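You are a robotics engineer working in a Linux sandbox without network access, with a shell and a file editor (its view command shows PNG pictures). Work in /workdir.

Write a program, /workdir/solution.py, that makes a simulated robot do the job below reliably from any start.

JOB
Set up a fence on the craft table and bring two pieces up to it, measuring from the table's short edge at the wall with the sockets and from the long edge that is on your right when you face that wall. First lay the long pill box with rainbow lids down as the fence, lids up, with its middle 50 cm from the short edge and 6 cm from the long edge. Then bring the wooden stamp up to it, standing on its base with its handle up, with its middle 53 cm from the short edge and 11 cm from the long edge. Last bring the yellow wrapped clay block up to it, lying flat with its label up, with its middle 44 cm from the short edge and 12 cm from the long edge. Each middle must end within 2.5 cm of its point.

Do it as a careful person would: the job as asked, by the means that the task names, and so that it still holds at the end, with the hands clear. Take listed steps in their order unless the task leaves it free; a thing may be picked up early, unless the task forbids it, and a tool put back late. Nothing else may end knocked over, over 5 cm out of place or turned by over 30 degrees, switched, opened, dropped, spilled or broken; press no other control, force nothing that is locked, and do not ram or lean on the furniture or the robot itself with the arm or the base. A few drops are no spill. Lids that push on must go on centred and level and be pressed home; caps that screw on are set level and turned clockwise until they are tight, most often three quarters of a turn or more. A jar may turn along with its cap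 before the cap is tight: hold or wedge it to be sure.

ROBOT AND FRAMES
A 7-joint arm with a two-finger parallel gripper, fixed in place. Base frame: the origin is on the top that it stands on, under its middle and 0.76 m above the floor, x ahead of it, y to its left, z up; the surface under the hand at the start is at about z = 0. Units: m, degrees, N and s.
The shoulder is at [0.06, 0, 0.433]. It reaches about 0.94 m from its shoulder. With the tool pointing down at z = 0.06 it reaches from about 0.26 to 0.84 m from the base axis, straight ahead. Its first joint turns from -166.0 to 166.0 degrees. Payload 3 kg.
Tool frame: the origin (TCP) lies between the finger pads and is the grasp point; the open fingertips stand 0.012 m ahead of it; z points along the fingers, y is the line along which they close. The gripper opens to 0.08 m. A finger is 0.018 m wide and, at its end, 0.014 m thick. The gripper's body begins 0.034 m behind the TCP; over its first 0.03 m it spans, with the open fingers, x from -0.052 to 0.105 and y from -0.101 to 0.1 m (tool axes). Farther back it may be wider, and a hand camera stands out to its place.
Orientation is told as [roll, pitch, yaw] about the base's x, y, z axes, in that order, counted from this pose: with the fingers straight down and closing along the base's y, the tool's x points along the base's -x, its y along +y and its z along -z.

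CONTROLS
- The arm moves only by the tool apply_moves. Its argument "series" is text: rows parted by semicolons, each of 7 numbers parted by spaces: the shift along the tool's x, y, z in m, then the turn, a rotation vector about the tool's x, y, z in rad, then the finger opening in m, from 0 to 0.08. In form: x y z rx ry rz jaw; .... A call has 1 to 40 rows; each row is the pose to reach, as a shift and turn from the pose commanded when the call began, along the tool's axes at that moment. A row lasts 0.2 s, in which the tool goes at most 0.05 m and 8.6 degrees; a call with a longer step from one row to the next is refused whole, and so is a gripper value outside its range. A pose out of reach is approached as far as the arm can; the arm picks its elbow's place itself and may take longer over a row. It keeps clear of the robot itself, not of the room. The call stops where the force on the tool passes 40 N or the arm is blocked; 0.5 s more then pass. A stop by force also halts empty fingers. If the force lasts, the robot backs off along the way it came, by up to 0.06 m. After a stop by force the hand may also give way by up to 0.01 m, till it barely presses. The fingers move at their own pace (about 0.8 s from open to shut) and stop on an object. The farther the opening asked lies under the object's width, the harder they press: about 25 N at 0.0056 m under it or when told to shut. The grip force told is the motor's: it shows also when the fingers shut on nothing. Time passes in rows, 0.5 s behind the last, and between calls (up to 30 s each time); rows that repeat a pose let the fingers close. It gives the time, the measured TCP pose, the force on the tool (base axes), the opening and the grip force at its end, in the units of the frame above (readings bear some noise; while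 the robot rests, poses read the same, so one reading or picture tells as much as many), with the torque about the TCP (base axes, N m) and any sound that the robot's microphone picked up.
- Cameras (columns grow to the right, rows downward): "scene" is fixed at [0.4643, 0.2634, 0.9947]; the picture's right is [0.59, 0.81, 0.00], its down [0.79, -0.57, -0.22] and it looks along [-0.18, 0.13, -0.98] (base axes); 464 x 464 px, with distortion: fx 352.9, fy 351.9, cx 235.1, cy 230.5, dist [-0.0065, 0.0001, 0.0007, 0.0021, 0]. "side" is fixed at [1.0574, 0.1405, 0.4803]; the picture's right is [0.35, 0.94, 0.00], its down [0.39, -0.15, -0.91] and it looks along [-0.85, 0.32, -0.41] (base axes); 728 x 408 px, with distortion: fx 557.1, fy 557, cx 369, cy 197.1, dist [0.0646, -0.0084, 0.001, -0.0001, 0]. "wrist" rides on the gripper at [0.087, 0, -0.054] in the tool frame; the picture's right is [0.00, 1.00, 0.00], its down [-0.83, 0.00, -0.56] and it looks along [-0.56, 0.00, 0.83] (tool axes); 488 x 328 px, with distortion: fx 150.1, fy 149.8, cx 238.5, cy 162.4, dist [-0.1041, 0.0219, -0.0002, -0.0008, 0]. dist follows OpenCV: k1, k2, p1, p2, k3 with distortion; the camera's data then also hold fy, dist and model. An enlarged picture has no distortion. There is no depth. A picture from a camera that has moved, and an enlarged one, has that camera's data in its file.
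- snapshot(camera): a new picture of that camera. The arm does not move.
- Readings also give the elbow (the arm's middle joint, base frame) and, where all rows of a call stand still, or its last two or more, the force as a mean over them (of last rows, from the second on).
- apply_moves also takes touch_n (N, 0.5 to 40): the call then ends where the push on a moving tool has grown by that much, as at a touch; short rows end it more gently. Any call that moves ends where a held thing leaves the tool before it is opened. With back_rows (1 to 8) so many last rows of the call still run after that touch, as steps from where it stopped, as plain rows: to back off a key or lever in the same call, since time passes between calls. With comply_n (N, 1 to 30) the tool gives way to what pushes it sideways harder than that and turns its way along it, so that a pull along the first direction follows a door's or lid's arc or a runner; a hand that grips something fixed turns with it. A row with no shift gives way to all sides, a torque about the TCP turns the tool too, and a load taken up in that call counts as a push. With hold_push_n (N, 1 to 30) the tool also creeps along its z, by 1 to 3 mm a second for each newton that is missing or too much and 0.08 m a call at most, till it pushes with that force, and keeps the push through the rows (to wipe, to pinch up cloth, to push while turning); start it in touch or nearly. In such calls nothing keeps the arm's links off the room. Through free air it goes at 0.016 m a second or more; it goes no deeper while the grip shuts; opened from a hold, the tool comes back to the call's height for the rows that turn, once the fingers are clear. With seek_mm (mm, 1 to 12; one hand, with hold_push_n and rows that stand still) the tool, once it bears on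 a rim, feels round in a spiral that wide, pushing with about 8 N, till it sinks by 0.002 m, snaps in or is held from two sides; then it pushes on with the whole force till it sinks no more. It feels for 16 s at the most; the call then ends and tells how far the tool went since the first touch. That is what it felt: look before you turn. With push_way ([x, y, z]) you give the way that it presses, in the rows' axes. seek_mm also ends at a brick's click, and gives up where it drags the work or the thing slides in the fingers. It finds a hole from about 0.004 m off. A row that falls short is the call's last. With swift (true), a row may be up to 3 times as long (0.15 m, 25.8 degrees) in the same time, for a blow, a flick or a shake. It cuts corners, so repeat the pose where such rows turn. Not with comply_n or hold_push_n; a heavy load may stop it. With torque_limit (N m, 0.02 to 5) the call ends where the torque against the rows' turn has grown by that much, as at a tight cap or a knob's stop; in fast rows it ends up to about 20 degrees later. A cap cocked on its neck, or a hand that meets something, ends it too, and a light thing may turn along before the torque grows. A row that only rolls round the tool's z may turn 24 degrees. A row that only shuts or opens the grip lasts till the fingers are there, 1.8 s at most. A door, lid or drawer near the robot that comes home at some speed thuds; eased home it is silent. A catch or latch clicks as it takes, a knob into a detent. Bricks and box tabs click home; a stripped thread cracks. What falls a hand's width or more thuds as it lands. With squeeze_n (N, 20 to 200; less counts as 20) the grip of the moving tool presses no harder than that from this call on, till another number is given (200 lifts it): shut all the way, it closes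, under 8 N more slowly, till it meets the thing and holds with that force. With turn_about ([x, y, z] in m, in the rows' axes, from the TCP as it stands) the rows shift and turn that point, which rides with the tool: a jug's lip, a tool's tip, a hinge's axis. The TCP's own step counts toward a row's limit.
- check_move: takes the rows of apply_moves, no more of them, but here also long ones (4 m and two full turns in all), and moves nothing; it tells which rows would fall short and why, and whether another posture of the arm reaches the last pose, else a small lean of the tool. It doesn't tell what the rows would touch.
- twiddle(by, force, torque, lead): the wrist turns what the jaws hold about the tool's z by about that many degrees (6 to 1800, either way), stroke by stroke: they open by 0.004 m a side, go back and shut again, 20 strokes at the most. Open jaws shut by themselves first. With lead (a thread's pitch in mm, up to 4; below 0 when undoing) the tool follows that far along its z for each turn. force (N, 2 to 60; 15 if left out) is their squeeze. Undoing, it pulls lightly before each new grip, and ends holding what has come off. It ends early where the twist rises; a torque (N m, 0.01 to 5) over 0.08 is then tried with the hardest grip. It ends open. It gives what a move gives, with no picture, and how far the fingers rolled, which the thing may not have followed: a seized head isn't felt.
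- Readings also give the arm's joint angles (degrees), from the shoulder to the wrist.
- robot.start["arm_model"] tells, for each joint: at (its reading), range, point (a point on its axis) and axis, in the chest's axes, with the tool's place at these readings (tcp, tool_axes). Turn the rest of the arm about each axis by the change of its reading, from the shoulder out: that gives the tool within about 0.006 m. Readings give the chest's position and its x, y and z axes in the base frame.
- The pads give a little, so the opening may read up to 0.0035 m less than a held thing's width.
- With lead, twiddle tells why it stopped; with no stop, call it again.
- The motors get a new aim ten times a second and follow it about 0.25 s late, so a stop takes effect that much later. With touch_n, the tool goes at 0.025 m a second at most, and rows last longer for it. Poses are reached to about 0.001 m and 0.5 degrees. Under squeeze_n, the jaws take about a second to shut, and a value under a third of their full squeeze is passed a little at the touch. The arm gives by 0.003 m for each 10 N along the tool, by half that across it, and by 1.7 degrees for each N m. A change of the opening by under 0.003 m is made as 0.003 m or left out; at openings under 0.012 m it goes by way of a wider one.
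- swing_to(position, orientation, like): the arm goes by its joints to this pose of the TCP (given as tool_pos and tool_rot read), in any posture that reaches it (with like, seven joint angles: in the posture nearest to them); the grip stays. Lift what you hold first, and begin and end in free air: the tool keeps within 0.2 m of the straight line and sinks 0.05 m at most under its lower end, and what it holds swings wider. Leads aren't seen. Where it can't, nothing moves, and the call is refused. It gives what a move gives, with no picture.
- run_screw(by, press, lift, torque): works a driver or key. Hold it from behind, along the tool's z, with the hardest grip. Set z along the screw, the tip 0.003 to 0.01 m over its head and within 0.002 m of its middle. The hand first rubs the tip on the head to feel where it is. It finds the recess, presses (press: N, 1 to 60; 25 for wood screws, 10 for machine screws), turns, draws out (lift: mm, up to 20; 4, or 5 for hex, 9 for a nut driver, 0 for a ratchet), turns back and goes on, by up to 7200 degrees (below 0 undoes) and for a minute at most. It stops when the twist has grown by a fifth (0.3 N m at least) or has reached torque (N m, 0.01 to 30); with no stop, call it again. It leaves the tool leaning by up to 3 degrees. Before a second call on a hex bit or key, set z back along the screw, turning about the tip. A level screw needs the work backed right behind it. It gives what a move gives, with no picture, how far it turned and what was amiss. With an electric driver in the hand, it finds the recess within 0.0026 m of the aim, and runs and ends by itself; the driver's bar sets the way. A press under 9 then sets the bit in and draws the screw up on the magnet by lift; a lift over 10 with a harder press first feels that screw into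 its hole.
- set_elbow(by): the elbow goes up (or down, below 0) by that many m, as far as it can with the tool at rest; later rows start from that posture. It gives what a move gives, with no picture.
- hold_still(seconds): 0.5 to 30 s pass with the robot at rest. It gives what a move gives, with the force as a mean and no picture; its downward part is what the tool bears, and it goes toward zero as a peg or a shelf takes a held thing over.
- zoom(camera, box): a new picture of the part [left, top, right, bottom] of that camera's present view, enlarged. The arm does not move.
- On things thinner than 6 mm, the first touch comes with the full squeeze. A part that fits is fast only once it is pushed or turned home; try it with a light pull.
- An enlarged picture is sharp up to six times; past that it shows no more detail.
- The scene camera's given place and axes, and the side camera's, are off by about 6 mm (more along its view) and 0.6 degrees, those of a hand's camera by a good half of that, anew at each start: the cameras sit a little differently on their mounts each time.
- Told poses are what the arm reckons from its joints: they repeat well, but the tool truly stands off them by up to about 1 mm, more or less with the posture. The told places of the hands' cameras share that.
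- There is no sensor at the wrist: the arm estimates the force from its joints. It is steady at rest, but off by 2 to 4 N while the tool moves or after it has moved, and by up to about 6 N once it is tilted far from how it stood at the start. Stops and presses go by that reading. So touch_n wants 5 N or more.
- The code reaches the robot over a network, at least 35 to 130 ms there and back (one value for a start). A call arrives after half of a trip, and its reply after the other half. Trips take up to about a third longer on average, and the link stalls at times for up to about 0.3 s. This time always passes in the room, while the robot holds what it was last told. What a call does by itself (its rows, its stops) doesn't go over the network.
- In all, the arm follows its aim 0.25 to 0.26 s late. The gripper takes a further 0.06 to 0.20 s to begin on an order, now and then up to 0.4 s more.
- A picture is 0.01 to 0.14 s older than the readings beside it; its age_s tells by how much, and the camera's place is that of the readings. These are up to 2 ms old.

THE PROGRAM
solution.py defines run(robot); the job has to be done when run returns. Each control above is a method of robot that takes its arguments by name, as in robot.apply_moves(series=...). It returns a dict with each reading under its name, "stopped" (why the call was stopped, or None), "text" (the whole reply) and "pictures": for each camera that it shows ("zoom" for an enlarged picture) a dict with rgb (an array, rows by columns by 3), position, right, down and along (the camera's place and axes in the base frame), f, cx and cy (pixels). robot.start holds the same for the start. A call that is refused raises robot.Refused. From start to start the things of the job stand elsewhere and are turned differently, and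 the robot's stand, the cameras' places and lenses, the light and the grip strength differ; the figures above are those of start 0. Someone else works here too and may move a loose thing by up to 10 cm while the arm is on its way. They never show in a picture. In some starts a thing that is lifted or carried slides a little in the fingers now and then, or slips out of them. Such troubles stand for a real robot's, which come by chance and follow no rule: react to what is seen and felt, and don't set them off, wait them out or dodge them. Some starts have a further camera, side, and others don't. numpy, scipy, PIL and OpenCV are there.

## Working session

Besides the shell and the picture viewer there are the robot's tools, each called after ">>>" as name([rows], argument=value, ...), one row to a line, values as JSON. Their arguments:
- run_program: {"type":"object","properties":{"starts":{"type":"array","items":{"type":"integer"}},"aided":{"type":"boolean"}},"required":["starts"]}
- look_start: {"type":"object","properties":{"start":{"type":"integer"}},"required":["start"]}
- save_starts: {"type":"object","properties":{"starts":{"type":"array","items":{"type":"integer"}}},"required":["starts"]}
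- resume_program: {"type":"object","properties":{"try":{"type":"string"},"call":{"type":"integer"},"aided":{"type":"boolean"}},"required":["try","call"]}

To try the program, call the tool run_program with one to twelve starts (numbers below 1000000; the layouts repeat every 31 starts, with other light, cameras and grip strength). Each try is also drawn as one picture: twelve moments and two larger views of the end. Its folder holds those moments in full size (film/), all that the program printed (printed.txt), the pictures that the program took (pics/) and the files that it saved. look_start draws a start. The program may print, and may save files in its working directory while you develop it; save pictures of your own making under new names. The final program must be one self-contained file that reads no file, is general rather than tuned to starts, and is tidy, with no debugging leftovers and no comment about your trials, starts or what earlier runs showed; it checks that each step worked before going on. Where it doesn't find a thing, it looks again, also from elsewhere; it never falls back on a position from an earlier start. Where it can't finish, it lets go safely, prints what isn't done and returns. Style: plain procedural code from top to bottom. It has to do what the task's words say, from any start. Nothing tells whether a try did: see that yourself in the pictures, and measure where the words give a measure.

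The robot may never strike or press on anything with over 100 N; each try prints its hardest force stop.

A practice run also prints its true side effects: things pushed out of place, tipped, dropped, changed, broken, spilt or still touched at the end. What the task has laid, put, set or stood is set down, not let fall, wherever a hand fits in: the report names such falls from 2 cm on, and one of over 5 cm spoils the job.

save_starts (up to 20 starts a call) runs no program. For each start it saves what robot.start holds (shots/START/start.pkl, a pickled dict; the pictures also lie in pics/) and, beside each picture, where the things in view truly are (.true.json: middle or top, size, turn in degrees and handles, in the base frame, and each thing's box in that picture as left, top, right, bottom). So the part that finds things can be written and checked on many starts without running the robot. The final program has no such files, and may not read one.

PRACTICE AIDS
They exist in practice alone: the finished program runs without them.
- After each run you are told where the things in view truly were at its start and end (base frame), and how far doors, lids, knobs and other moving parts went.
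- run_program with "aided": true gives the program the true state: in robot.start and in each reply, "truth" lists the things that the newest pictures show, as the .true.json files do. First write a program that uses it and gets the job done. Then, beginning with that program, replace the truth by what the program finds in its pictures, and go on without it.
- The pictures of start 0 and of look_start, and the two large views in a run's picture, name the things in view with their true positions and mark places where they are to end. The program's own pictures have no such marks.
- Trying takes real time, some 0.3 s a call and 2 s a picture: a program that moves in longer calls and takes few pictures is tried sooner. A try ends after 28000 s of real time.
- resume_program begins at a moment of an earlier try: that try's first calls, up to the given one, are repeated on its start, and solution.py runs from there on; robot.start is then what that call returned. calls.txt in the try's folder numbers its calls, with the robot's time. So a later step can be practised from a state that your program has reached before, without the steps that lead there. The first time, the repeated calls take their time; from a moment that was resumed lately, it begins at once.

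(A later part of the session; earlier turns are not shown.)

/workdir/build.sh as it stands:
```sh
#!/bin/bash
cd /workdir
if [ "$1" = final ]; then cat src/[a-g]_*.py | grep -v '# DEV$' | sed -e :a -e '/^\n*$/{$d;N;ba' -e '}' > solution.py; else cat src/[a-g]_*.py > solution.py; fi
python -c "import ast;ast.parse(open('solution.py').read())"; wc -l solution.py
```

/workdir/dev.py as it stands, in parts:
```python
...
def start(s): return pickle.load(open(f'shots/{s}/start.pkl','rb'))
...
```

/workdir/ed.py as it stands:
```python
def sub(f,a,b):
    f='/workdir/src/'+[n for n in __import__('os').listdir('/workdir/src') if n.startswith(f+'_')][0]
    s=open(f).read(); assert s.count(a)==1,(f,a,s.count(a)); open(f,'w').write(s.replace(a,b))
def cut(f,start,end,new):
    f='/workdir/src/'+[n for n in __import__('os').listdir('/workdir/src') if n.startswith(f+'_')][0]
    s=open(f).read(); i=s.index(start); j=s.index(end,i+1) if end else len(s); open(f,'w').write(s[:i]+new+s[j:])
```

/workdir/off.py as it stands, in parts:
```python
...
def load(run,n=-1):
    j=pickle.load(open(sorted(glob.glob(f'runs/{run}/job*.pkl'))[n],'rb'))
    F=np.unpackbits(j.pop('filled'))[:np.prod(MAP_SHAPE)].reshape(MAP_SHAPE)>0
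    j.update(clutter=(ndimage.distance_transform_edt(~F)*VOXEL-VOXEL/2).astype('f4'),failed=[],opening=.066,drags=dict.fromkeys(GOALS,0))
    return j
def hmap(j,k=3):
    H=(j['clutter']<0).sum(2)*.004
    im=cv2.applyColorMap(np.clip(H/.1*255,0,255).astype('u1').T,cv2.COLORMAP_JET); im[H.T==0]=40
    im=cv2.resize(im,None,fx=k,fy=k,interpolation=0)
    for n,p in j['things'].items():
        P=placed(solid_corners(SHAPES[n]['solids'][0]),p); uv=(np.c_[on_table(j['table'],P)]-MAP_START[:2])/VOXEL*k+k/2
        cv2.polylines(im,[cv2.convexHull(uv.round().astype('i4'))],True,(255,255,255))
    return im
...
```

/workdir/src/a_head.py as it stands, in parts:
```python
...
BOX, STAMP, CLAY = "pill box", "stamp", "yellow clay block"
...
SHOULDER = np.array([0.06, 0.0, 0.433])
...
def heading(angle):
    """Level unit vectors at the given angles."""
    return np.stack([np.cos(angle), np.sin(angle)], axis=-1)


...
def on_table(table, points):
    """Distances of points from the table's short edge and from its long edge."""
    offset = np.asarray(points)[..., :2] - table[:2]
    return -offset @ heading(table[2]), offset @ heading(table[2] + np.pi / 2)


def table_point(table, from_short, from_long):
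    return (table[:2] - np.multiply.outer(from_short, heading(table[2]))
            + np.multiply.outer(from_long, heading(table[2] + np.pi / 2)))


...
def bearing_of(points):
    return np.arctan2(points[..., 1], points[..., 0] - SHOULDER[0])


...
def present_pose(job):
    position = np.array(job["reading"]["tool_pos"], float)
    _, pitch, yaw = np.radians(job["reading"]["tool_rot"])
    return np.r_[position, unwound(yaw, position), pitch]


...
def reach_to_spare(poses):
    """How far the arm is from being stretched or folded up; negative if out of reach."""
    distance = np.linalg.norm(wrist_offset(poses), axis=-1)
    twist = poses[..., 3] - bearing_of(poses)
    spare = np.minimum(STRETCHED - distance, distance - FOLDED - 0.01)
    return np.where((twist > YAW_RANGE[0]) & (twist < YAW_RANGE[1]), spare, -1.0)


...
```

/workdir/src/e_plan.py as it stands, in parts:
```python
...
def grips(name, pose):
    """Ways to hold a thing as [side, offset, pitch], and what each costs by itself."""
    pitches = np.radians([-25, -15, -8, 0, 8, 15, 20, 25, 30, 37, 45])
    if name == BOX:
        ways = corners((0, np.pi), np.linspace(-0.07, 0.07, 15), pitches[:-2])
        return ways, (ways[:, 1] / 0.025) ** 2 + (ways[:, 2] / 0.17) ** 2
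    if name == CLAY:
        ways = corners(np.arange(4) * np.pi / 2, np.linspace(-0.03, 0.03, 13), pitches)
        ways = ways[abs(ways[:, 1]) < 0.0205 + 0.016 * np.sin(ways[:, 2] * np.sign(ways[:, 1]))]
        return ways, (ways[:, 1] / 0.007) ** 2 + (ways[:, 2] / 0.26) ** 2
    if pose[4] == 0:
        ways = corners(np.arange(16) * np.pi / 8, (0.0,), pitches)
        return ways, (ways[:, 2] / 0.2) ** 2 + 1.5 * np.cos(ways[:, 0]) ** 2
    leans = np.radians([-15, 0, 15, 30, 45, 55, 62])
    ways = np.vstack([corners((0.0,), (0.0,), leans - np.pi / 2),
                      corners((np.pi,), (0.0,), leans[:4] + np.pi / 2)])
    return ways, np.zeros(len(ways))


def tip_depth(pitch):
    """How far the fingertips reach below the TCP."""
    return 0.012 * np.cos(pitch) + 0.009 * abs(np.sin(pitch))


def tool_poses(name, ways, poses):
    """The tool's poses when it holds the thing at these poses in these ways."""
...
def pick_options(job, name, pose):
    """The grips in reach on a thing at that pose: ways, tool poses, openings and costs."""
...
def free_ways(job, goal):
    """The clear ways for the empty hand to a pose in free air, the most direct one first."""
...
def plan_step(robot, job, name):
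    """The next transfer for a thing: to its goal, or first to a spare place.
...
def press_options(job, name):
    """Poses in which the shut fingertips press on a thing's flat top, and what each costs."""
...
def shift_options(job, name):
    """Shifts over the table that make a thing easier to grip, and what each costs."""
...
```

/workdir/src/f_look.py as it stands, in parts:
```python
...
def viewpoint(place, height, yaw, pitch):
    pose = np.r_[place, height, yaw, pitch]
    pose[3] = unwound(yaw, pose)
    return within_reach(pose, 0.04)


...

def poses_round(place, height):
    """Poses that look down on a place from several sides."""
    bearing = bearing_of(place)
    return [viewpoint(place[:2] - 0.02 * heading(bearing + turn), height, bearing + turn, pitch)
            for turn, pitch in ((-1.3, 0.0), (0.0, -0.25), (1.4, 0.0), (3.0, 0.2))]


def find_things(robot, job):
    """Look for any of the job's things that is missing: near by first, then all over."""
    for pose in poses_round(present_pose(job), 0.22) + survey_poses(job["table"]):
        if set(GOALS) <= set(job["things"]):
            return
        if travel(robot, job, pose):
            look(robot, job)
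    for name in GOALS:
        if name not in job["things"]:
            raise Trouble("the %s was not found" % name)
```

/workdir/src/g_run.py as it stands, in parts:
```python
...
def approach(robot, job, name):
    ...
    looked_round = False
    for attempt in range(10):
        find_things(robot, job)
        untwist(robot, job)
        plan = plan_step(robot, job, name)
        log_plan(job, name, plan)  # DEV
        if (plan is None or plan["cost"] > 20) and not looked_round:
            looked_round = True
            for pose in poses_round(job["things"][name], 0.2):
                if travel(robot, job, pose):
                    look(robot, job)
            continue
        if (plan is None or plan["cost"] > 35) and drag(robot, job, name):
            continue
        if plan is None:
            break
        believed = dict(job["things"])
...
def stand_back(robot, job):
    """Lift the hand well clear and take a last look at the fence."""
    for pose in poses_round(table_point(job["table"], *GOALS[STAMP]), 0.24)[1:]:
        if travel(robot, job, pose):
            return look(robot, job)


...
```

```bash
cd /workdir && cat > q7.py <<'E'
from off import *
np.set_printoptions(linewidth=200,suppress=True,precision=3)
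j=load('026_start192',-1); p=j['things'][CLAY]; T=j['table']
print(p,on_table(T,p),np.linalg.norm(p[:2]-SHOULDER[:2]), j['reading']['tool_pos'])
P,C=press_options(j,CLAY); print(len(P),np.sort(C)[:5])
b=bearing_of(p)
for back in (0,.012,.019,.023,.026,.035):
    out=[]
    for pitch in np.radians([30,35,40,45,50,55,60]):
        q=np.r_[p[:2]-back*heading(b),0.015+tip_depth(pitch)-.002,b+np.pi,pitch]; q2=np.r_[q[:3],b,-pitch]
        out.append(reach_to_spare(q))
    print(back,np.array(out))
print(shift_options(j,CLAY)[:3])
cv2.imwrite('viz/q1.png',hmap(j,4)[:,:600])
E
python q7.py
```

```text
[ 0.628 -0.668  0.007  2.531  0.   ] (np.float64(0.13250001911678377), np.float64(0.15191572633648756)) 0.876677959159794 [0.6155, -0.5597, 0.168]
0 []
0 [-0.028 -0.024 -0.022 -0.022 -0.024 -0.029 -0.036]
0.012 [-0.017 -0.013 -0.011 -0.011 -0.014 -0.019 -0.026]
0.019 [-0.01  -0.006 -0.004 -0.005 -0.007 -0.012 -0.02 ]
0.023 [-0.007 -0.002 -0.001 -0.001 -0.004 -0.009 -0.016]
0.026 [-0.004  0.     0.002  0.002 -0.001 -0.006 -0.014]
0.035 [ 0.005  0.009  0.01   0.01   0.007  0.001 -0.006]
[(array([-0.064,  0.064,  0.   ,  0.   ,  0.   ]), np.float64(13.166435044193872)), (array([-0.078,  0.045,  0.   ,  0.   ,  0.   ]), np.float64(14.369994924517098)), (array([-0.087,  0.023,  0.   ,  0.   ,  0.   ]), np.float64(17.595665080089866))]
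```

View /workdir/viz/q1.png

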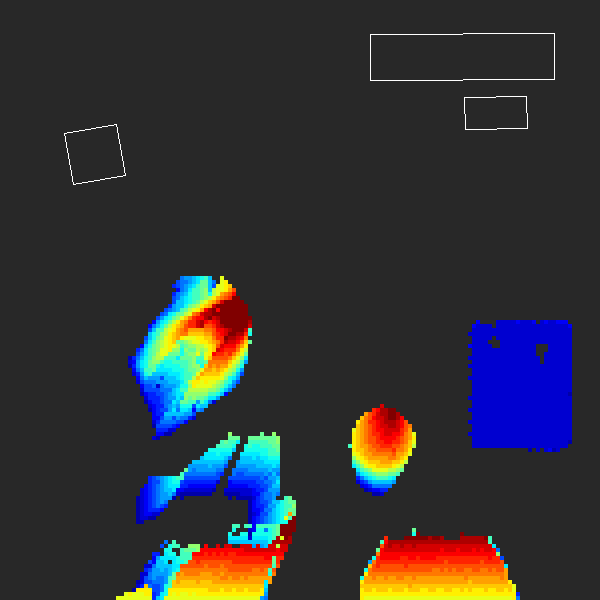

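```bash
cd /workdir && cp -r src src_v2 && python - <<'E'
from ed import *
sub('e','np.linspace(-0.03, 0.03, 13), pitches)','np.linspace(-0.035, 0.035, 15), pitches)')
sub('e','0.0205 + 0.016 * np.sin(ways[:, 2] * np.sign(ways[:, 1]))]','0.0205 + 0.0004 * np.degrees(ways[:, 2] * np.sign(ways[:, 1]))]')
E
cat > q8.py <<'E'
from off import *
np.set_printoptions(linewidth=200,suppress=True,precision=3)
j=load('026_start192',-1); p=j['things'][CLAY]; T=j['table']
b=bearing_of(p)
for off_ in (.03,.035,.04):
    W=np.array([[s,off_,np.radians(pt)] for s in (0,) for pt in (30,37,45,52)])
    print(off_,reach_to_spare(tool_poses(CLAY,W,p[None])), reach_to_spare(tool_poses(CLAY,W*[1,-1,-1]+[np.pi,0,0],p[None])))
w,pk,o,c=pick_options(j,CLAY,p); print(w,c,o)
pl=plan_step(None,j,CLAY); print(None if pl is None else (pl['cost'],pl['grip'],pl.get('final'),pl['route']))
E
python q8.py; grep -n "" runs/026_start192/calls.txt | tail -14 | cut -c1-110
```

```text
0.03 [-0.007 -0.002 -0.002 -0.005] [-0.007 -0.002 -0.002 -0.005]
0.035 [-0.003  0.002  0.003 -0.001] [-0.003  0.002  0.003 -0.001]
0.04 [0.002 0.006 0.007 0.003] [0.002 0.006 0.007 0.003]
[[0.    0.035 0.646]
 [0.    0.035 0.785]] [40.292 43.626] [0.08 0.08]
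(np.float64(42.281554811631324), array([0.   , 0.035, 0.646]), True, array([[ 0.599, -0.648,  0.042,  2.531,  0.646],
       [ 0.523, -0.553,  0.042,  0.849,  0.646],
       [ 0.529, -0.556,  0.042,  0.821,  0.646],
       [ 0.413, -0.448,  0.042,  0.783,  0.646]]))
69:69 106.5 s apply_moves
70:70 107.9 s apply_moves
71:71 108.1 s zoom
72:72 138.2 s check_move
73:73 139.7 s apply_moves
74:74 139.9 s check_move
75:75 142.8 s apply_moves
76:76 146.6 s apply_moves
77:77 146.8 s zoom
78:78 147.8 s apply_moves
79:79 149.4 s apply_moves
80:80 150.9 s apply_moves
81:81 153.4 s apply_moves
82:82 153.5 s zoom
```

```bash
cd /workdir && ./build.sh
```

```text
1527 solution.py
```

>>> resume_program(try="026_start192", call=81)

```text
start 192: the program crashed; ended at 153 s after 0 calls; force stops 0; side effects: none; picture: runs/027_start192/film.png
truly, at the start (base frame, m): pill box middle [0.429, -0.313, 0.011], turned -45.0 degrees; craft table top [0.276, -0.007, 0.0], turned -45.0 degrees; rubber stamp middle [0.504, -0.617, 0.039], turned 45.0 degrees; wrapped clay block middle [0.633, -0.589, 0.008], turned -36.0 degrees; monday lid middle [0.373, -0.259, 0.024], turned to -0.0 degrees (shut 0.0, open 125.0); tuesday lid middle [0.392, -0.277, 0.024], turned to -0.0 degrees (shut 0.0, open 125.0); glass eye middle [0.458, -0.194, 0.006], turned 35.0 degrees; glass eye middle [0.451, -0.214, 0.006], turned -45.0 degrees; wednesday lid middle [0.41, -0.295, 0.024], turned to -0.0 degrees (shut 0.0, open 125.0); glass eye middle [0.491, -0.176, 0.006], turned 115.0 degrees; finished eye tray middle [0.492, -0.201, 0.005], turned -45.0 degrees; glass eye middle [0.48, -0.25, 0.006], turned -5.0 degrees; glass eye middle [0.501, -0.228, 0.006], turned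 75.0 degrees; glass eye middle [0.508, -0.202, 0.006], turned 155.0 degrees; thursday lid middle [0.429, -0.314, 0.024], turned to -0.0 degrees (shut 0.0, open 125.0); glass eye middle [0.511, -0.166, 0.006], turned -165.0 degrees
truly, at the end (base frame, m): pill box middle [0.301, -0.474, 0.011], turned -44.0 degrees; rubber stamp middle [0.314, -0.414, 0.039], turned 135.0 degrees; wrapped clay block middle [0.628, -0.668, 0.008], turned -35.0 degrees; mixer switch middle [0.656, -0.499, 0.021], turned to -12.0 degrees (shut -12.0, open 12.0); mixer cup middle [0.704, -0.456, 0.063], slid to -0.0 (shut 0.0, open 0.004); wrapped clay block middle [0.688, -0.635, 0.308], turned -131.0 degrees; polish mixer middle [0.695, -0.465, 0.027], turned -45.0 degrees; wrapped clay block middle [0.782, -0.633, 0.308], turned -127.0 degrees; bead jar middle [0.608, -0.735, 0.331], turned -45.0 degrees; polish mixer cord middle [0.841, -0.544, 0.023]; bottom right findings cabinet drawer middle [0.838, -0.538, 0.325], slid to 0.0 (shut 0.0, open 0.125); polish mixer plug middle [0.897, -0.585, 0.13], turned -135.0 degrees; sunday lid middle [0.356, -0.529, 0.024], turned to -0.0 degrees (shut 0.0, open 125.0); dryer fan middle [0.811, -0.32, 0.11], turned to -0.0 degrees (shut 0.0, open 360.0); middle right findings cabinet drawer middle [0.838, -0.538, 0.389], slid to 0.0 (shut 0.0, open 0.125); saturday lid middle [0.337, -0.511, 0.024], turned to -0.0 degrees (shut 0.0, open 125.0)
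truly, parts that move: monday lid turns from 0 (shut) to 125 (open) degrees: -0 at the start, -0 to -0 on the way, -0 at the end; tuesday lid turns from 0 (shut) to 125 (open) degrees: -0 at the start, -0 to -0 on the way, -0 at the end; wednesday lid turns from 0 (shut) to 125 (open) degrees: -0 at the start, -0 to -0 on the way, -0 at the end; thursday lid turns from 0 (shut) to 125 (open) degrees: -0 at the start, -0 to -0 on the way, -0 at the end; dial turns from 0 (shut) to 355 (open) degrees: 0 at the start, 0 to 0 on the way, 0 at the end; friday lid turns from 0 (shut) to 125 (open) degrees: -0 at the start, -0 to -0 on the way, -0 at the end; saturday lid turns from 0 (shut) to 125 (open) degrees: -0 at the start, -0 to -0 on the way, -0 at the end; sunday lid turns from 0 (shut) to 125 (open) degrees: -0 at the start, -0 to -0 on the way, -0 at the end
Traceback (most recent call last):
  File "solution.py", line 1497, in run
    survey(robot, job)
    ~~~~~~^^^^^^^^^^^^
  File "solution.py", line 1281, in survey
    views = find_table(robot, job)
  File "solution.py", line 1259, in find_table
    scene = scene_view(robot)
  File "solution.py", line 266, in scene_view
    rows, columns = np.shape(robot.start["pictures"]["scene"]["rgb"])[:2]
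                             ~~~~~~~~~~~~~~~~~~~~~~~^^^^^^^^^
KeyError: 'scene'
```

```bash
cd /workdir && python - <<'E'
from ed import *
sub('a','np.shape(robot.start["pictures"]["scene"]["rgb"])[:2]','np.shape(robot.snapshot(camera="scene")["pictures"]["scene"]["rgb"])[:2]')
E
./build.sh
```

```text
1527 solution.py
```

>>> resume_program(try="026_start192", call=81)

```text
start 192: the program ran to its end; ended at 186 s after 32 calls; force stops 0; side effects: none; picture: runs/028_start192/film.png
truly, at the start (base frame, m): pill box middle [0.429, -0.313, 0.011], turned -45.0 degrees; craft table top [0.276, -0.007, 0.0], turned -45.0 degrees; rubber stamp middle [0.504, -0.617, 0.039], turned 45.0 degrees; wrapped clay block middle [0.633, -0.589, 0.008], turned -36.0 degrees; monday lid middle [0.373, -0.259, 0.024], turned to -0.0 degrees (shut 0.0, open 125.0); tuesday lid middle [0.392, -0.277, 0.024], turned to -0.0 degrees (shut 0.0, open 125.0); glass eye middle [0.458, -0.194, 0.006], turned 35.0 degrees; glass eye middle [0.451, -0.214, 0.006], turned -45.0 degrees; wednesday lid middle [0.41, -0.295, 0.024], turned to -0.0 degrees (shut 0.0, open 125.0); glass eye middle [0.491, -0.176, 0.006], turned 115.0 degrees; finished eye tray middle [0.492, -0.201, 0.005], turned -45.0 degrees; glass eye middle [0.48, -0.25, 0.006], turned -5.0 degrees; glass eye middle [0.501, -0.228, 0.006], turned 75.0 degrees; glass eye middle [0.508, -0.202, 0.006], turned 155.0 degrees; thursday lid middle [0.429, -0.314, 0.024], turned to -0.0 degrees (shut 0.0, open 125.0); glass eye middle [0.511, -0.166, 0.006], turned -165.0 degrees
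truly, at the end (base frame, m): pill box middle [0.301, -0.474, 0.011], turned -44.0 degrees; rubber stamp middle [0.314, -0.414, 0.039], turned 135.0 degrees; wrapped clay block middle [0.628, -0.668, 0.008], turned -35.0 degrees; tuesday lid middle [0.263, -0.438, 0.024], turned to -0.0 degrees (shut 0.0, open 125.0); wednesday lid middle [0.281, -0.457, 0.024], turned to -0.0 degrees (shut 0.0, open 125.0); monday lid middle [0.244, -0.42, 0.024], turned to -0.0 degrees (shut 0.0, open 125.0); thursday lid middle [0.3, -0.475, 0.024], turned to -0.0 degrees (shut 0.0, open 125.0); friday lid middle [0.319, -0.493, 0.024], turned to -0.0 degrees (shut 0.0, open 125.0); saturday lid middle [0.337, -0.511, 0.024], turned to -0.0 degrees (shut 0.0, open 125.0); sunday lid middle [0.356, -0.529, 0.024], turned to -0.0 degrees (shut 0.0, open 125.0); glass eye middle [0.48, -0.25, 0.006], turned -5.0 degrees; wrapped clay block middle [0.355, -0.171, 0.008], turned -45.0 degrees; glass eye middle [0.451, -0.214, 0.006], turned -45.0 degrees; glass eye middle [0.458, -0.194, 0.006], turned 35.0 degrees; glass eye middle [0.501, -0.228, 0.006], turned 75.0 degrees; finished eye tray middle [0.492, -0.201, 0.005], turned -45.0 degrees
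truly, parts that move: monday lid turns from 0 (shut) to 125 (open) degrees: -0 at the start, -0 to -0 on the way, -0 at the end; tuesday lid turns from 0 (shut) to 125 (open) degrees: -0 at the start, -0 to -0 on the way, -0 at the end; wednesday lid turns from 0 (shut) to 125 (open) degrees: -0 at the start, -0 to -0 on the way, -0 at the end; thursday lid turns from 0 (shut) to 125 (open) degrees: -0 at the start, -0 to -0 on the way, -0 at the end; mixer switch turns from -12 (shut) to 12 (open) degrees: -12 at the start, -12 to -12 on the way, -12 at the end; mixer cup slides from 0 (shut) to 4 (open) mm: -0 at the start, -0 to -0 on the way, -0 at the end; sunday lid turns from 0 (shut) to 125 (open) degrees: -0 at the start, -0 to -0 on the way, -0 at the end; dryer fan turns from 0 (shut) to 360 (open) degrees: -0 at the start, -0 to -0 on the way, -0 at the end
yellow clay block NO PLAN
 travel False [ 0.57 -0.57  0.2  -2.17  0.  ] [-92.6, 1.9, 32.8, 141.9, -2.1, 36.4, -119.5]
 travel False [ 0.59 -0.62  0.2  -0.87 -0.25] [-92.6, 1.9, 32.8, 141.9, -2.1, 36.4, -119.5]
 travel False [ 0.54 -0.6   0.2   0.53  0.  ] [-92.6, 1.9, 32.8, 141.9, -2.1, 36.4, -119.5]
 travel False [ 0.58 -0.61  0.2   2.13  0.2 ] [-92.6, 1.9, 32.8, 141.9, -2.1, 36.4, -119.5]
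yellow clay block NO PLAN
Stopped: no safe way was found to move the yellow clay block.
The pill box is 0.3 cm from its point.
The stamp is 0.3 cm from its point.
Not done: the yellow clay block is not in its place.
```

```bash
cd /workdir && python - <<'E'
from ed import *
cut('f','def poses_round','def find_things','''def poses_round(job, place, height):
    """Poses that look down on a place from several sides, keeping out from under the shelf."""
    from_short, from_long = on_table(job["table"], place)
    place = table_point(job["table"], max(from_short, 0.31), from_long)
    bearing = bearing_of(place)
    return [viewpoint(place - 0.02 * heading(bearing + turn), height, bearing + turn, pitch)
            for turn, pitch in ((-1.3, 0.0), (0.0, -0.25), (1.4, 0.0), (3.0, 0.2))]


''')
sub('f','poses_round(present_pose(job), 0.22)','poses_round(job, present_pose(job), 0.22)')
sub('g','poses_round(job["things"][name], 0.2)','poses_round(job, job["things"][name], 0.2)')
sub('g','poses_round(table_point','poses_round(job, table_point')
E
cat > q8.py <<'E'
from off import *
np.set_printoptions(linewidth=200,suppress=True,precision=3)
j=load('028_start192',-1); p=j['things'][CLAY]; T=j['table']; print(p,on_table(T,p))
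print([len(free_ways(j,q)) for q in poses_round(j,p,.2)])
W=np.array([[s,.035,np.radians(pt)] for s in np.arange(4)*np.pi/2 for pt in (37,45)])
print(reach_to_spare(tool_poses(CLAY,W,p[None])))
w,pk,o,c=pick_options(j,CLAY,p); print(w,c,o)
E
python q8.py
```

```text
[ 0.631 -0.672  0.007  2.478  0.   ] (np.float64(0.12694033196762713), np.float64(0.15100554079659712))
[10, 10, 10, 4]
[-0.001 -0.001 -0.156 -0.17  -0.269 -0.299 -0.099 -0.105]
[] [] []
```

```bash
cd /workdir && ./build.sh
```

```text
1529 solution.py
```

>>> resume_program(try="026_start192", call=81)

```text
start 192: the program ran to its end; ended at 281 s after 66 calls; force stops 0; side effects: none; picture: runs/029_start192/film.png
truly, at the start (base frame, m): pill box middle [0.429, -0.313, 0.011], turned -45.0 degrees; craft table top [0.276, -0.007, 0.0], turned -45.0 degrees; rubber stamp middle [0.504, -0.617, 0.039], turned 45.0 degrees; wrapped clay block middle [0.633, -0.589, 0.008], turned -36.0 degrees; monday lid middle [0.373, -0.259, 0.024], turned to -0.0 degrees (shut 0.0, open 125.0); tuesday lid middle [0.392, -0.277, 0.024], turned to -0.0 degrees (shut 0.0, open 125.0); glass eye middle [0.458, -0.194, 0.006], turned 35.0 degrees; glass eye middle [0.451, -0.214, 0.006], turned -45.0 degrees; wednesday lid middle [0.41, -0.295, 0.024], turned to -0.0 degrees (shut 0.0, open 125.0); glass eye middle [0.491, -0.176, 0.006], turned 115.0 degrees; finished eye tray middle [0.492, -0.201, 0.005], turned -45.0 degrees; glass eye middle [0.48, -0.25, 0.006], turned -5.0 degrees; glass eye middle [0.501, -0.228, 0.006], turned 75.0 degrees; glass eye middle [0.508, -0.202, 0.006], turned 155.0 degrees; thursday lid middle [0.429, -0.314, 0.024], turned to -0.0 degrees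 (shut 0.0, open 125.0); glass eye middle [0.511, -0.166, 0.006], turned -165.0 degrees
truly, at the end (base frame, m): pill box middle [0.301, -0.474, 0.011], turned -44.0 degrees; craft table top [0.276, -0.007, 0.0], turned -45.0 degrees; rubber stamp middle [0.314, -0.414, 0.039], turned 135.0 degrees; wrapped clay block middle [0.387, -0.472, 0.008], turned -135.0 degrees; tuesday lid middle [0.263, -0.438, 0.024], turned to -0.0 degrees (shut 0.0, open 125.0); wednesday lid middle [0.281, -0.457, 0.024], turned to -0.0 degrees (shut 0.0, open 125.0); monday lid middle [0.244, -0.42, 0.024], turned to -0.0 degrees (shut 0.0, open 125.0); thursday lid middle [0.3, -0.475, 0.024], turned to -0.0 degrees (shut 0.0, open 125.0); friday lid middle [0.319, -0.493, 0.024], turned to -0.0 degrees (shut 0.0, open 125.0); saturday lid middle [0.337, -0.511, 0.024], turned to -0.0 degrees (shut 0.0, open 125.0); sunday lid middle [0.356, -0.529, 0.024], turned to -0.0 degrees (shut 0.0, open 125.0); glass eye middle [0.48, -0.25, 0.006], turned -5.0 degrees; wrapped clay block middle [0.355, -0.171, 0.008], turned -45.0 degrees; glass eye middle [0.451, -0.214, 0.006], turned -45.0 degrees; glass eye middle [0.458, -0.194, 0.006], turned 35.0 degrees; glass eye middle [0.501, -0.228, 0.006], turned 75.0 degrees
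truly, parts that move: monday lid turns from 0 (shut) to 125 (open) degrees: -0 at the start, -0 to -0 on the way, -0 at the end; tuesday lid turns from 0 (shut) to 125 (open) degrees: -0 at the start, -0 to -0 on the way, -0 at the end; wednesday lid turns from 0 (shut) to 125 (open) degrees: -0 at the start, -0 to -0 on the way, -0 at the end; thursday lid turns from 0 (shut) to 125 (open) degrees: -0 at the start, -0 to -0 on the way, -0 at the end; mixer switch turns from -12 (shut) to 12 (open) degrees: -12 at the start, -12 to -12 on the way, -12 at the end; mixer cup slides from 0 (shut) to 4 (open) mm: -0 at the start, -0 to -0 on the way, -0 at the end; sunday lid turns from 0 (shut) to 125 (open) degrees: -0 at the start, -0 to -0 on the way, -0 at the end; dryer fan turns from 0 (shut) to 360 (open) degrees: -0 at the start, -0 to -0 on the way, -0 at the end
yellow clay block NO PLAN
yellow F c43 from 0.132 0.151 off0.035 pit37 yaw -170>90 op 0.08 to 0.440 0.120 lift 0.025 3
The pill box is 0.2 cm from its point.
The stamp is 0.4 cm from its point.
The yellow clay block is 0.0 cm from its point.
```

>>> run_program(starts=[94,95,96,98,99,100,103,104,105,107,111,157])

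```text
start 94: the program ran to its end; ended at 198 s after 122 calls; force stops 0; side effects: none; picture: runs/030_start94/film.png
truly, at the start (base frame, m): pill box middle [0.392, 0.085, 0.011], turned 0.0 degrees; craft table top [0.45, 0.24, 0.0], turned 0.0 degrees; rubber stamp middle [0.657, 0.12, 0.039], turned 90.0 degrees; wrapped clay block middle [0.895, 0.226, 0.008], turned -48.0 degrees; sunday lid middle [0.47, 0.084, 0.024], turned to -0.0 degrees (shut 0.0, open 125.0); saturday lid middle [0.444, 0.084, 0.024], turned to -0.0 degrees (shut 0.0, open 125.0); friday lid middle [0.418, 0.084, 0.024], turned to -0.0 degrees (shut 0.0, open 125.0); thursday lid middle [0.392, 0.084, 0.024], turned to -0.0 degrees (shut 0.0, open 125.0); wednesday lid middle [0.366, 0.084, 0.024], turned to -0.0 degrees (shut 0.0, open 125.0); tuesday lid middle [0.34, 0.084, 0.024], turned to -0.0 degrees (shut 0.0, open 125.0); monday lid middle [0.314, 0.084, 0.024], turned to -0.0 degrees (shut 0.0, open 125.0)
truly, at the end (base frame, m): pill box middle [0.798, -0.074, 0.011], turned 0.0 degrees; craft table top [0.45, 0.24, 0.0], turned 0.0 degrees; rubber stamp middle [0.765, -0.019, 0.039], turned 0.0 degrees; wrapped clay block middle [0.859, 0.001, 0.008], turned -105.0 degrees; tuesday lid middle [0.746, -0.075, 0.024], turned to -0.0 degrees (shut 0.0, open 125.0); wednesday lid middle [0.772, -0.075, 0.024], turned to -0.0 degrees (shut 0.0, open 125.0); monday lid middle [0.72, -0.075, 0.024], turned to -0.0 degrees (shut 0.0, open 125.0); thursday lid middle [0.798, -0.075, 0.024], turned to -0.0 degrees (shut 0.0, open 125.0); friday lid middle [0.824, -0.075, 0.024], turned to -0.0 degrees (shut 0.0, open 125.0); saturday lid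 middle [0.85, -0.074, 0.024], turned to -0.0 degrees (shut 0.0, open 125.0); sunday lid middle [0.876, -0.074, 0.024], turned to -0.0 degrees (shut 0.0, open 125.0); glass eye middle [0.767, 0.212, 0.006], turned 40.0 degrees; glass eye middle [0.72, 0.217, 0.006], turned 0.0 degrees; glass eye middle [0.711, 0.237, 0.006], turned 80.0 degrees; glass eye middle [0.765, 0.243, 0.006], turned 120.0 degrees; finished eye tray middle [0.74, 0.255, 0.005], turned 0.0 degrees
truly, parts that move: sunday lid turns from 0 (shut) to 125 (open) degrees: -0 at the start, -0 to -0 on the way, -0 at the end; saturday lid turns from 0 (shut) to 125 (open) degrees: -0 at the start, -0 to -0 on the way, -0 at the end; friday lid turns from 0 (shut) to 125 (open) degrees: -0 at the start, -0 to -0 on the way, -0 at the end; thursday lid turns from 0 (shut) to 125 (open) degrees: -0 at the start, -0 to -0 on the way, -0 at the end; wednesday lid turns from 0 (shut) to 125 (open) degrees: -0 at the start, -0 to -0 on the way, -0 at the end; tuesday lid turns from 0 (shut) to 125 (open) degrees: -0 at the start, -0 to -0 on the way, -0 at the end; monday lid turns from 0 (shut) to 125 (open) degrees: -0 at the start, -0 to -0 on the way, -0 at the end; dial turns from 0 (shut) to 355 (open) degrees: 0 at the start, 0 to 0 on the way, 0 at the end
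 untwisted [4.1, -0.6, 4.5, 144.6, 0.0, 36.1, -45.8] None
yellow clay block NO PLAN
yellow clay block NO PLAN
drag c38 yellow [0.423 0.349] [0.468 0.271] [210.  40.]
 dragged [-1.3, -0.1, 4.4] 0.0048
The yellow clay block is no longer where it was.
yellow F c13 from 0.449 0.277 off-0.010 pit-15 yaw 42>-15 op 0.08 to 0.440 0.129 lift 0.025 2
The pill box is 0.4 cm from its point.
The stamp is 0.3 cm from its point.
The yellow clay block is 1.0 cm from its point.

start 95: the program ran to its end; ended at 135 s after 92 calls; force stops 0; side effects: none; picture: runs/030_start95/film.png
truly, at the start (base frame, m): pill box middle [0.377, 0.048, 0.011], turned 0.0 degrees; craft table top [0.2, 0.19, 0.0], turned 0.0 degrees; rubber stamp middle [0.424, -0.094, 0.039], turned 90.0 degrees; wrapped clay block middle [0.657, 0.13, 0.008], turned -59.0 degrees; saturday lid middle [0.429, 0.047, 0.024], turned to -0.0 degrees (shut 0.0, open 125.0); friday lid middle [0.403, 0.047, 0.024], turned to -0.0 degrees (shut 0.0, open 125.0); sunday lid middle [0.455, 0.047, 0.024], turned to -0.0 degrees (shut 0.0, open 125.0); thursday lid middle [0.377, 0.047, 0.024], turned to -0.0 degrees (shut 0.0, open 125.0); wednesday lid middle [0.351, 0.047, 0.024], turned to -0.0 degrees (shut 0.0, open 125.0); tuesday lid middle [0.325, 0.047, 0.024], turned to -0.0 degrees (shut 0.0, open 125.0); monday lid middle [0.299, 0.047, 0.024], turned to -0.0 degrees (shut 0.0, open 125.0)
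truly, at the end (base frame, m): pill box middle [0.545, -0.121, 0.011], turned 0.0 degrees; craft table top [0.2, 0.19, 0.0], turned 0.0 degrees; rubber stamp middle [0.513, -0.068, 0.039], turned 2.0 degrees; wrapped clay block middle [0.606, -0.054, 0.008], turned -106.0 degrees; tuesday lid middle [0.493, -0.122, 0.024], turned to -0.0 degrees (shut 0.0, open 125.0); wednesday lid middle [0.519, -0.122, 0.024], turned to -0.0 degrees (shut 0.0, open 125.0); monday lid middle [0.467, -0.122, 0.024], turned to -0.0 degrees (shut 0.0, open 125.0); thursday lid middle [0.545, -0.122, 0.024], turned to -0.0 degrees (shut 0.0, open 125.0); friday lid middle [0.571, -0.122, 0.024], turned to -0.0 degrees (shut 0.0, open 125.0); saturday lid middle [0.597, -0.122, 0.024], turned to -0.0 degrees (shut 0.0, open 125.0); sunday lid middle [0.623, -0.122, 0.024], turned to -0.0 degrees (shut 0.0, open 125.0); glass eye middle [0.517, 0.162, 0.006], turned 40.0 degrees; glass eye middle [0.47, 0.167, 0.006], turned 0.0 degrees; glass eye middle [0.461, 0.187, 0.006], turned 80.0 degrees; glass eye middle [0.515, 0.193, 0.006], turned 120.0 degrees; finished eye tray middle [0.49, 0.205, 0.005], turned 0.0 degrees
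truly, parts that move: saturday lid turns from 0 (shut) to 125 (open) degrees: -0 at the start, -0 to -0 on the way, -0 at the end; friday lid turns from 0 (shut) to 125 (open) degrees: -0 at the start, -0 to -0 on the way, -0 at the end; sunday lid turns from 0 (shut) to 125 (open) degrees: -0 at the start, -0 to -0 on the way, -0 at the end; thursday lid turns from 0 (shut) to 125 (open) degrees: -0 at the start, -0 to -0 on the way, -0 at the end; wednesday lid turns from 0 (shut) to 125 (open) degrees: -0 at the start, -0 to -0 on the way, -0 at the end; tuesday lid turns from 0 (shut) to 125 (open) degrees: -0 at the start, -0 to -0 on the way, -0 at the end; monday lid turns from 0 (shut) to 125 (open) degrees: -0 at the start, -0 to -0 on the way, -0 at the end; mixer switch turns from -12 (shut) to 12 (open) degrees: -12 at the start, -12 to -12 on the way, -12 at the end
The pill box is 0.2 cm from its point.
The stamp is 0.2 cm from its point.
The yellow clay block is 0.3 cm from its point.

start 96: the program ran to its end; ended at 155 s after 111 calls; force stops 0; side effects: none; picture: runs/030_start96/film.png
truly, at the start (base frame, m): pill box middle [0.284, 0.236, 0.011], turned 45.0 degrees; rubber stamp middle [0.454, 0.496, 0.039], turned 135.0 degrees; wrapped clay block middle [0.323, 0.457, 0.008], turned 96.0 degrees; sunday lid middle [0.34, 0.291, 0.024], turned to -0.0 degrees (shut 0.0, open 125.0); saturday lid middle [0.322, 0.272, 0.024], turned to -0.0 degrees (shut 0.0, open 125.0); friday lid middle [0.303, 0.254, 0.024], turned to -0.0 degrees (shut 0.0, open 125.0); thursday lid middle [0.285, 0.235, 0.024], turned to -0.0 degrees (shut 0.0, open 125.0); wednesday lid middle [0.267, 0.217, 0.024], turned to -0.0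 degrees (shut 0.0, open 125.0); tuesday lid middle [0.248, 0.199, 0.024], turned to -0.0 degrees (shut 0.0, open 125.0); monday lid middle [0.23, 0.18, 0.024], turned to -0.0 degrees (shut 0.0, open 125.0); glass eye middle [0.215, 0.516, 0.006], turned 85.0 degrees; glass eye middle [0.179, 0.486, 0.006], turned 45.0 degrees
truly, at the end (base frame, m): pill box middle [0.438, 0.335, 0.011], turned 45.0 degrees; rubber stamp middle [0.374, 0.349, 0.039], turned 50.0 degrees; wrapped clay block middle [0.436, 0.425, 0.008], turned 126.0 degrees; tuesday lid middle [0.402, 0.298, 0.024], turned to -0.0 degrees (shut 0.0, open 125.0); wednesday lid middle [0.42, 0.316, 0.024], turned to -0.0 degrees (shut 0.0, open 125.0); monday lid middle [0.383, 0.28, 0.024], turned to -0.0 degrees (shut 0.0, open 125.0); thursday lid middle [0.438, 0.335, 0.024], turned to -0.0 degrees (shut 0.0, open 125.0); friday lid middle [0.457, 0.353, 0.024], turned to -0.0 degrees (shut 0.0, open 125.0); saturday lid middle [0.475, 0.372, 0.024], turned to -0.0 degrees (shut 0.0, open 125.0); sunday lid middle [0.493, 0.39, 0.024], turned to -0.0 degrees (shut 0.0, open 125.0); glass eye middle [0.215, 0.516, 0.006], turned 85.0 degrees; glass eye middle [0.179, 0.486, 0.006], turned 45.0 degrees; glass eye middle [0.158, 0.494, 0.006], turned 125.0 degrees; glass eye middle [0.193, 0.536, 0.006], turned 165.0 degrees; finished eye tray middle [0.166, 0.527, 0.005], turned 45.0 degrees; glass eye middle [0.167, 0.544, 0.006], turned -115.0 degrees
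truly, parts that move: sunday lid turns from 0 (shut) to 125 (open) degrees: -0 at the start, -0 to -0 on the way, -0 at the end; saturday lid turns from 0 (shut) to 125 (open) degrees: -0 at the start, -0 to -0 on the way, -0 at the end; friday lid turns from 0 (shut) to 125 (open) degrees: -0 at the start, -0 to -0 on the way, -0 at the end; thursday lid turns from 0 (shut) to 125 (open) degrees: -0 at the start, -0 to -0 on the way, -0 at the end; wednesday lid turns from 0 (shut) to 125 (open) degrees: -0 at the start, -0 to -0 on the way, -0 at the end; tuesday lid turns from 0 (shut) to 125 (open) degrees: -0 at the start, -0 to -0 on the way, -0 at the end; monday lid turns from 0 (shut) to 125 (open) degrees: -0 at the start, -0 to -0 on the way, -0 at the end; mixer switch turns from -12 (shut) to 12 (open) degrees: -12 at the start, -12 to -12 on the way, -12 at the end
 move short [-0.025  0.008 -0.    -0.091 -0.002] stopped in row 5: the held thing left the tool; the commande [31.2, 51.0, 21.8, 108.9, -50.9, 40.9, -23.7]
 carried False 0.0149 [0.406 0.438 0.041 2.    0.26 ]
The yellow clay block did not stay in the fingers all the way.
 after yellow [0.4737 0.1937] [67.  0.] t 125.0
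 move short [-0.    -0.     0.     0.002  0.002] stopped in row 5: the held thing left the tool; the commande [30.4, 51.0, 20.3, 108.1, -52.1, 39.6, -30.0]
 carried False 0.0277 [0.43  0.43  0.042 2.093 0.264]
The yellow clay block did not stay in the fingers all the way.
The pill box is 0.2 cm from its point.
The stamp is 0.6 cm from its point.
The yellow clay block is 0.3 cm from its point.

start 98: the program ran to its end; ended at 153 s after 106 calls; force stops 0; side effects: none; picture: runs/030_start98/film.png
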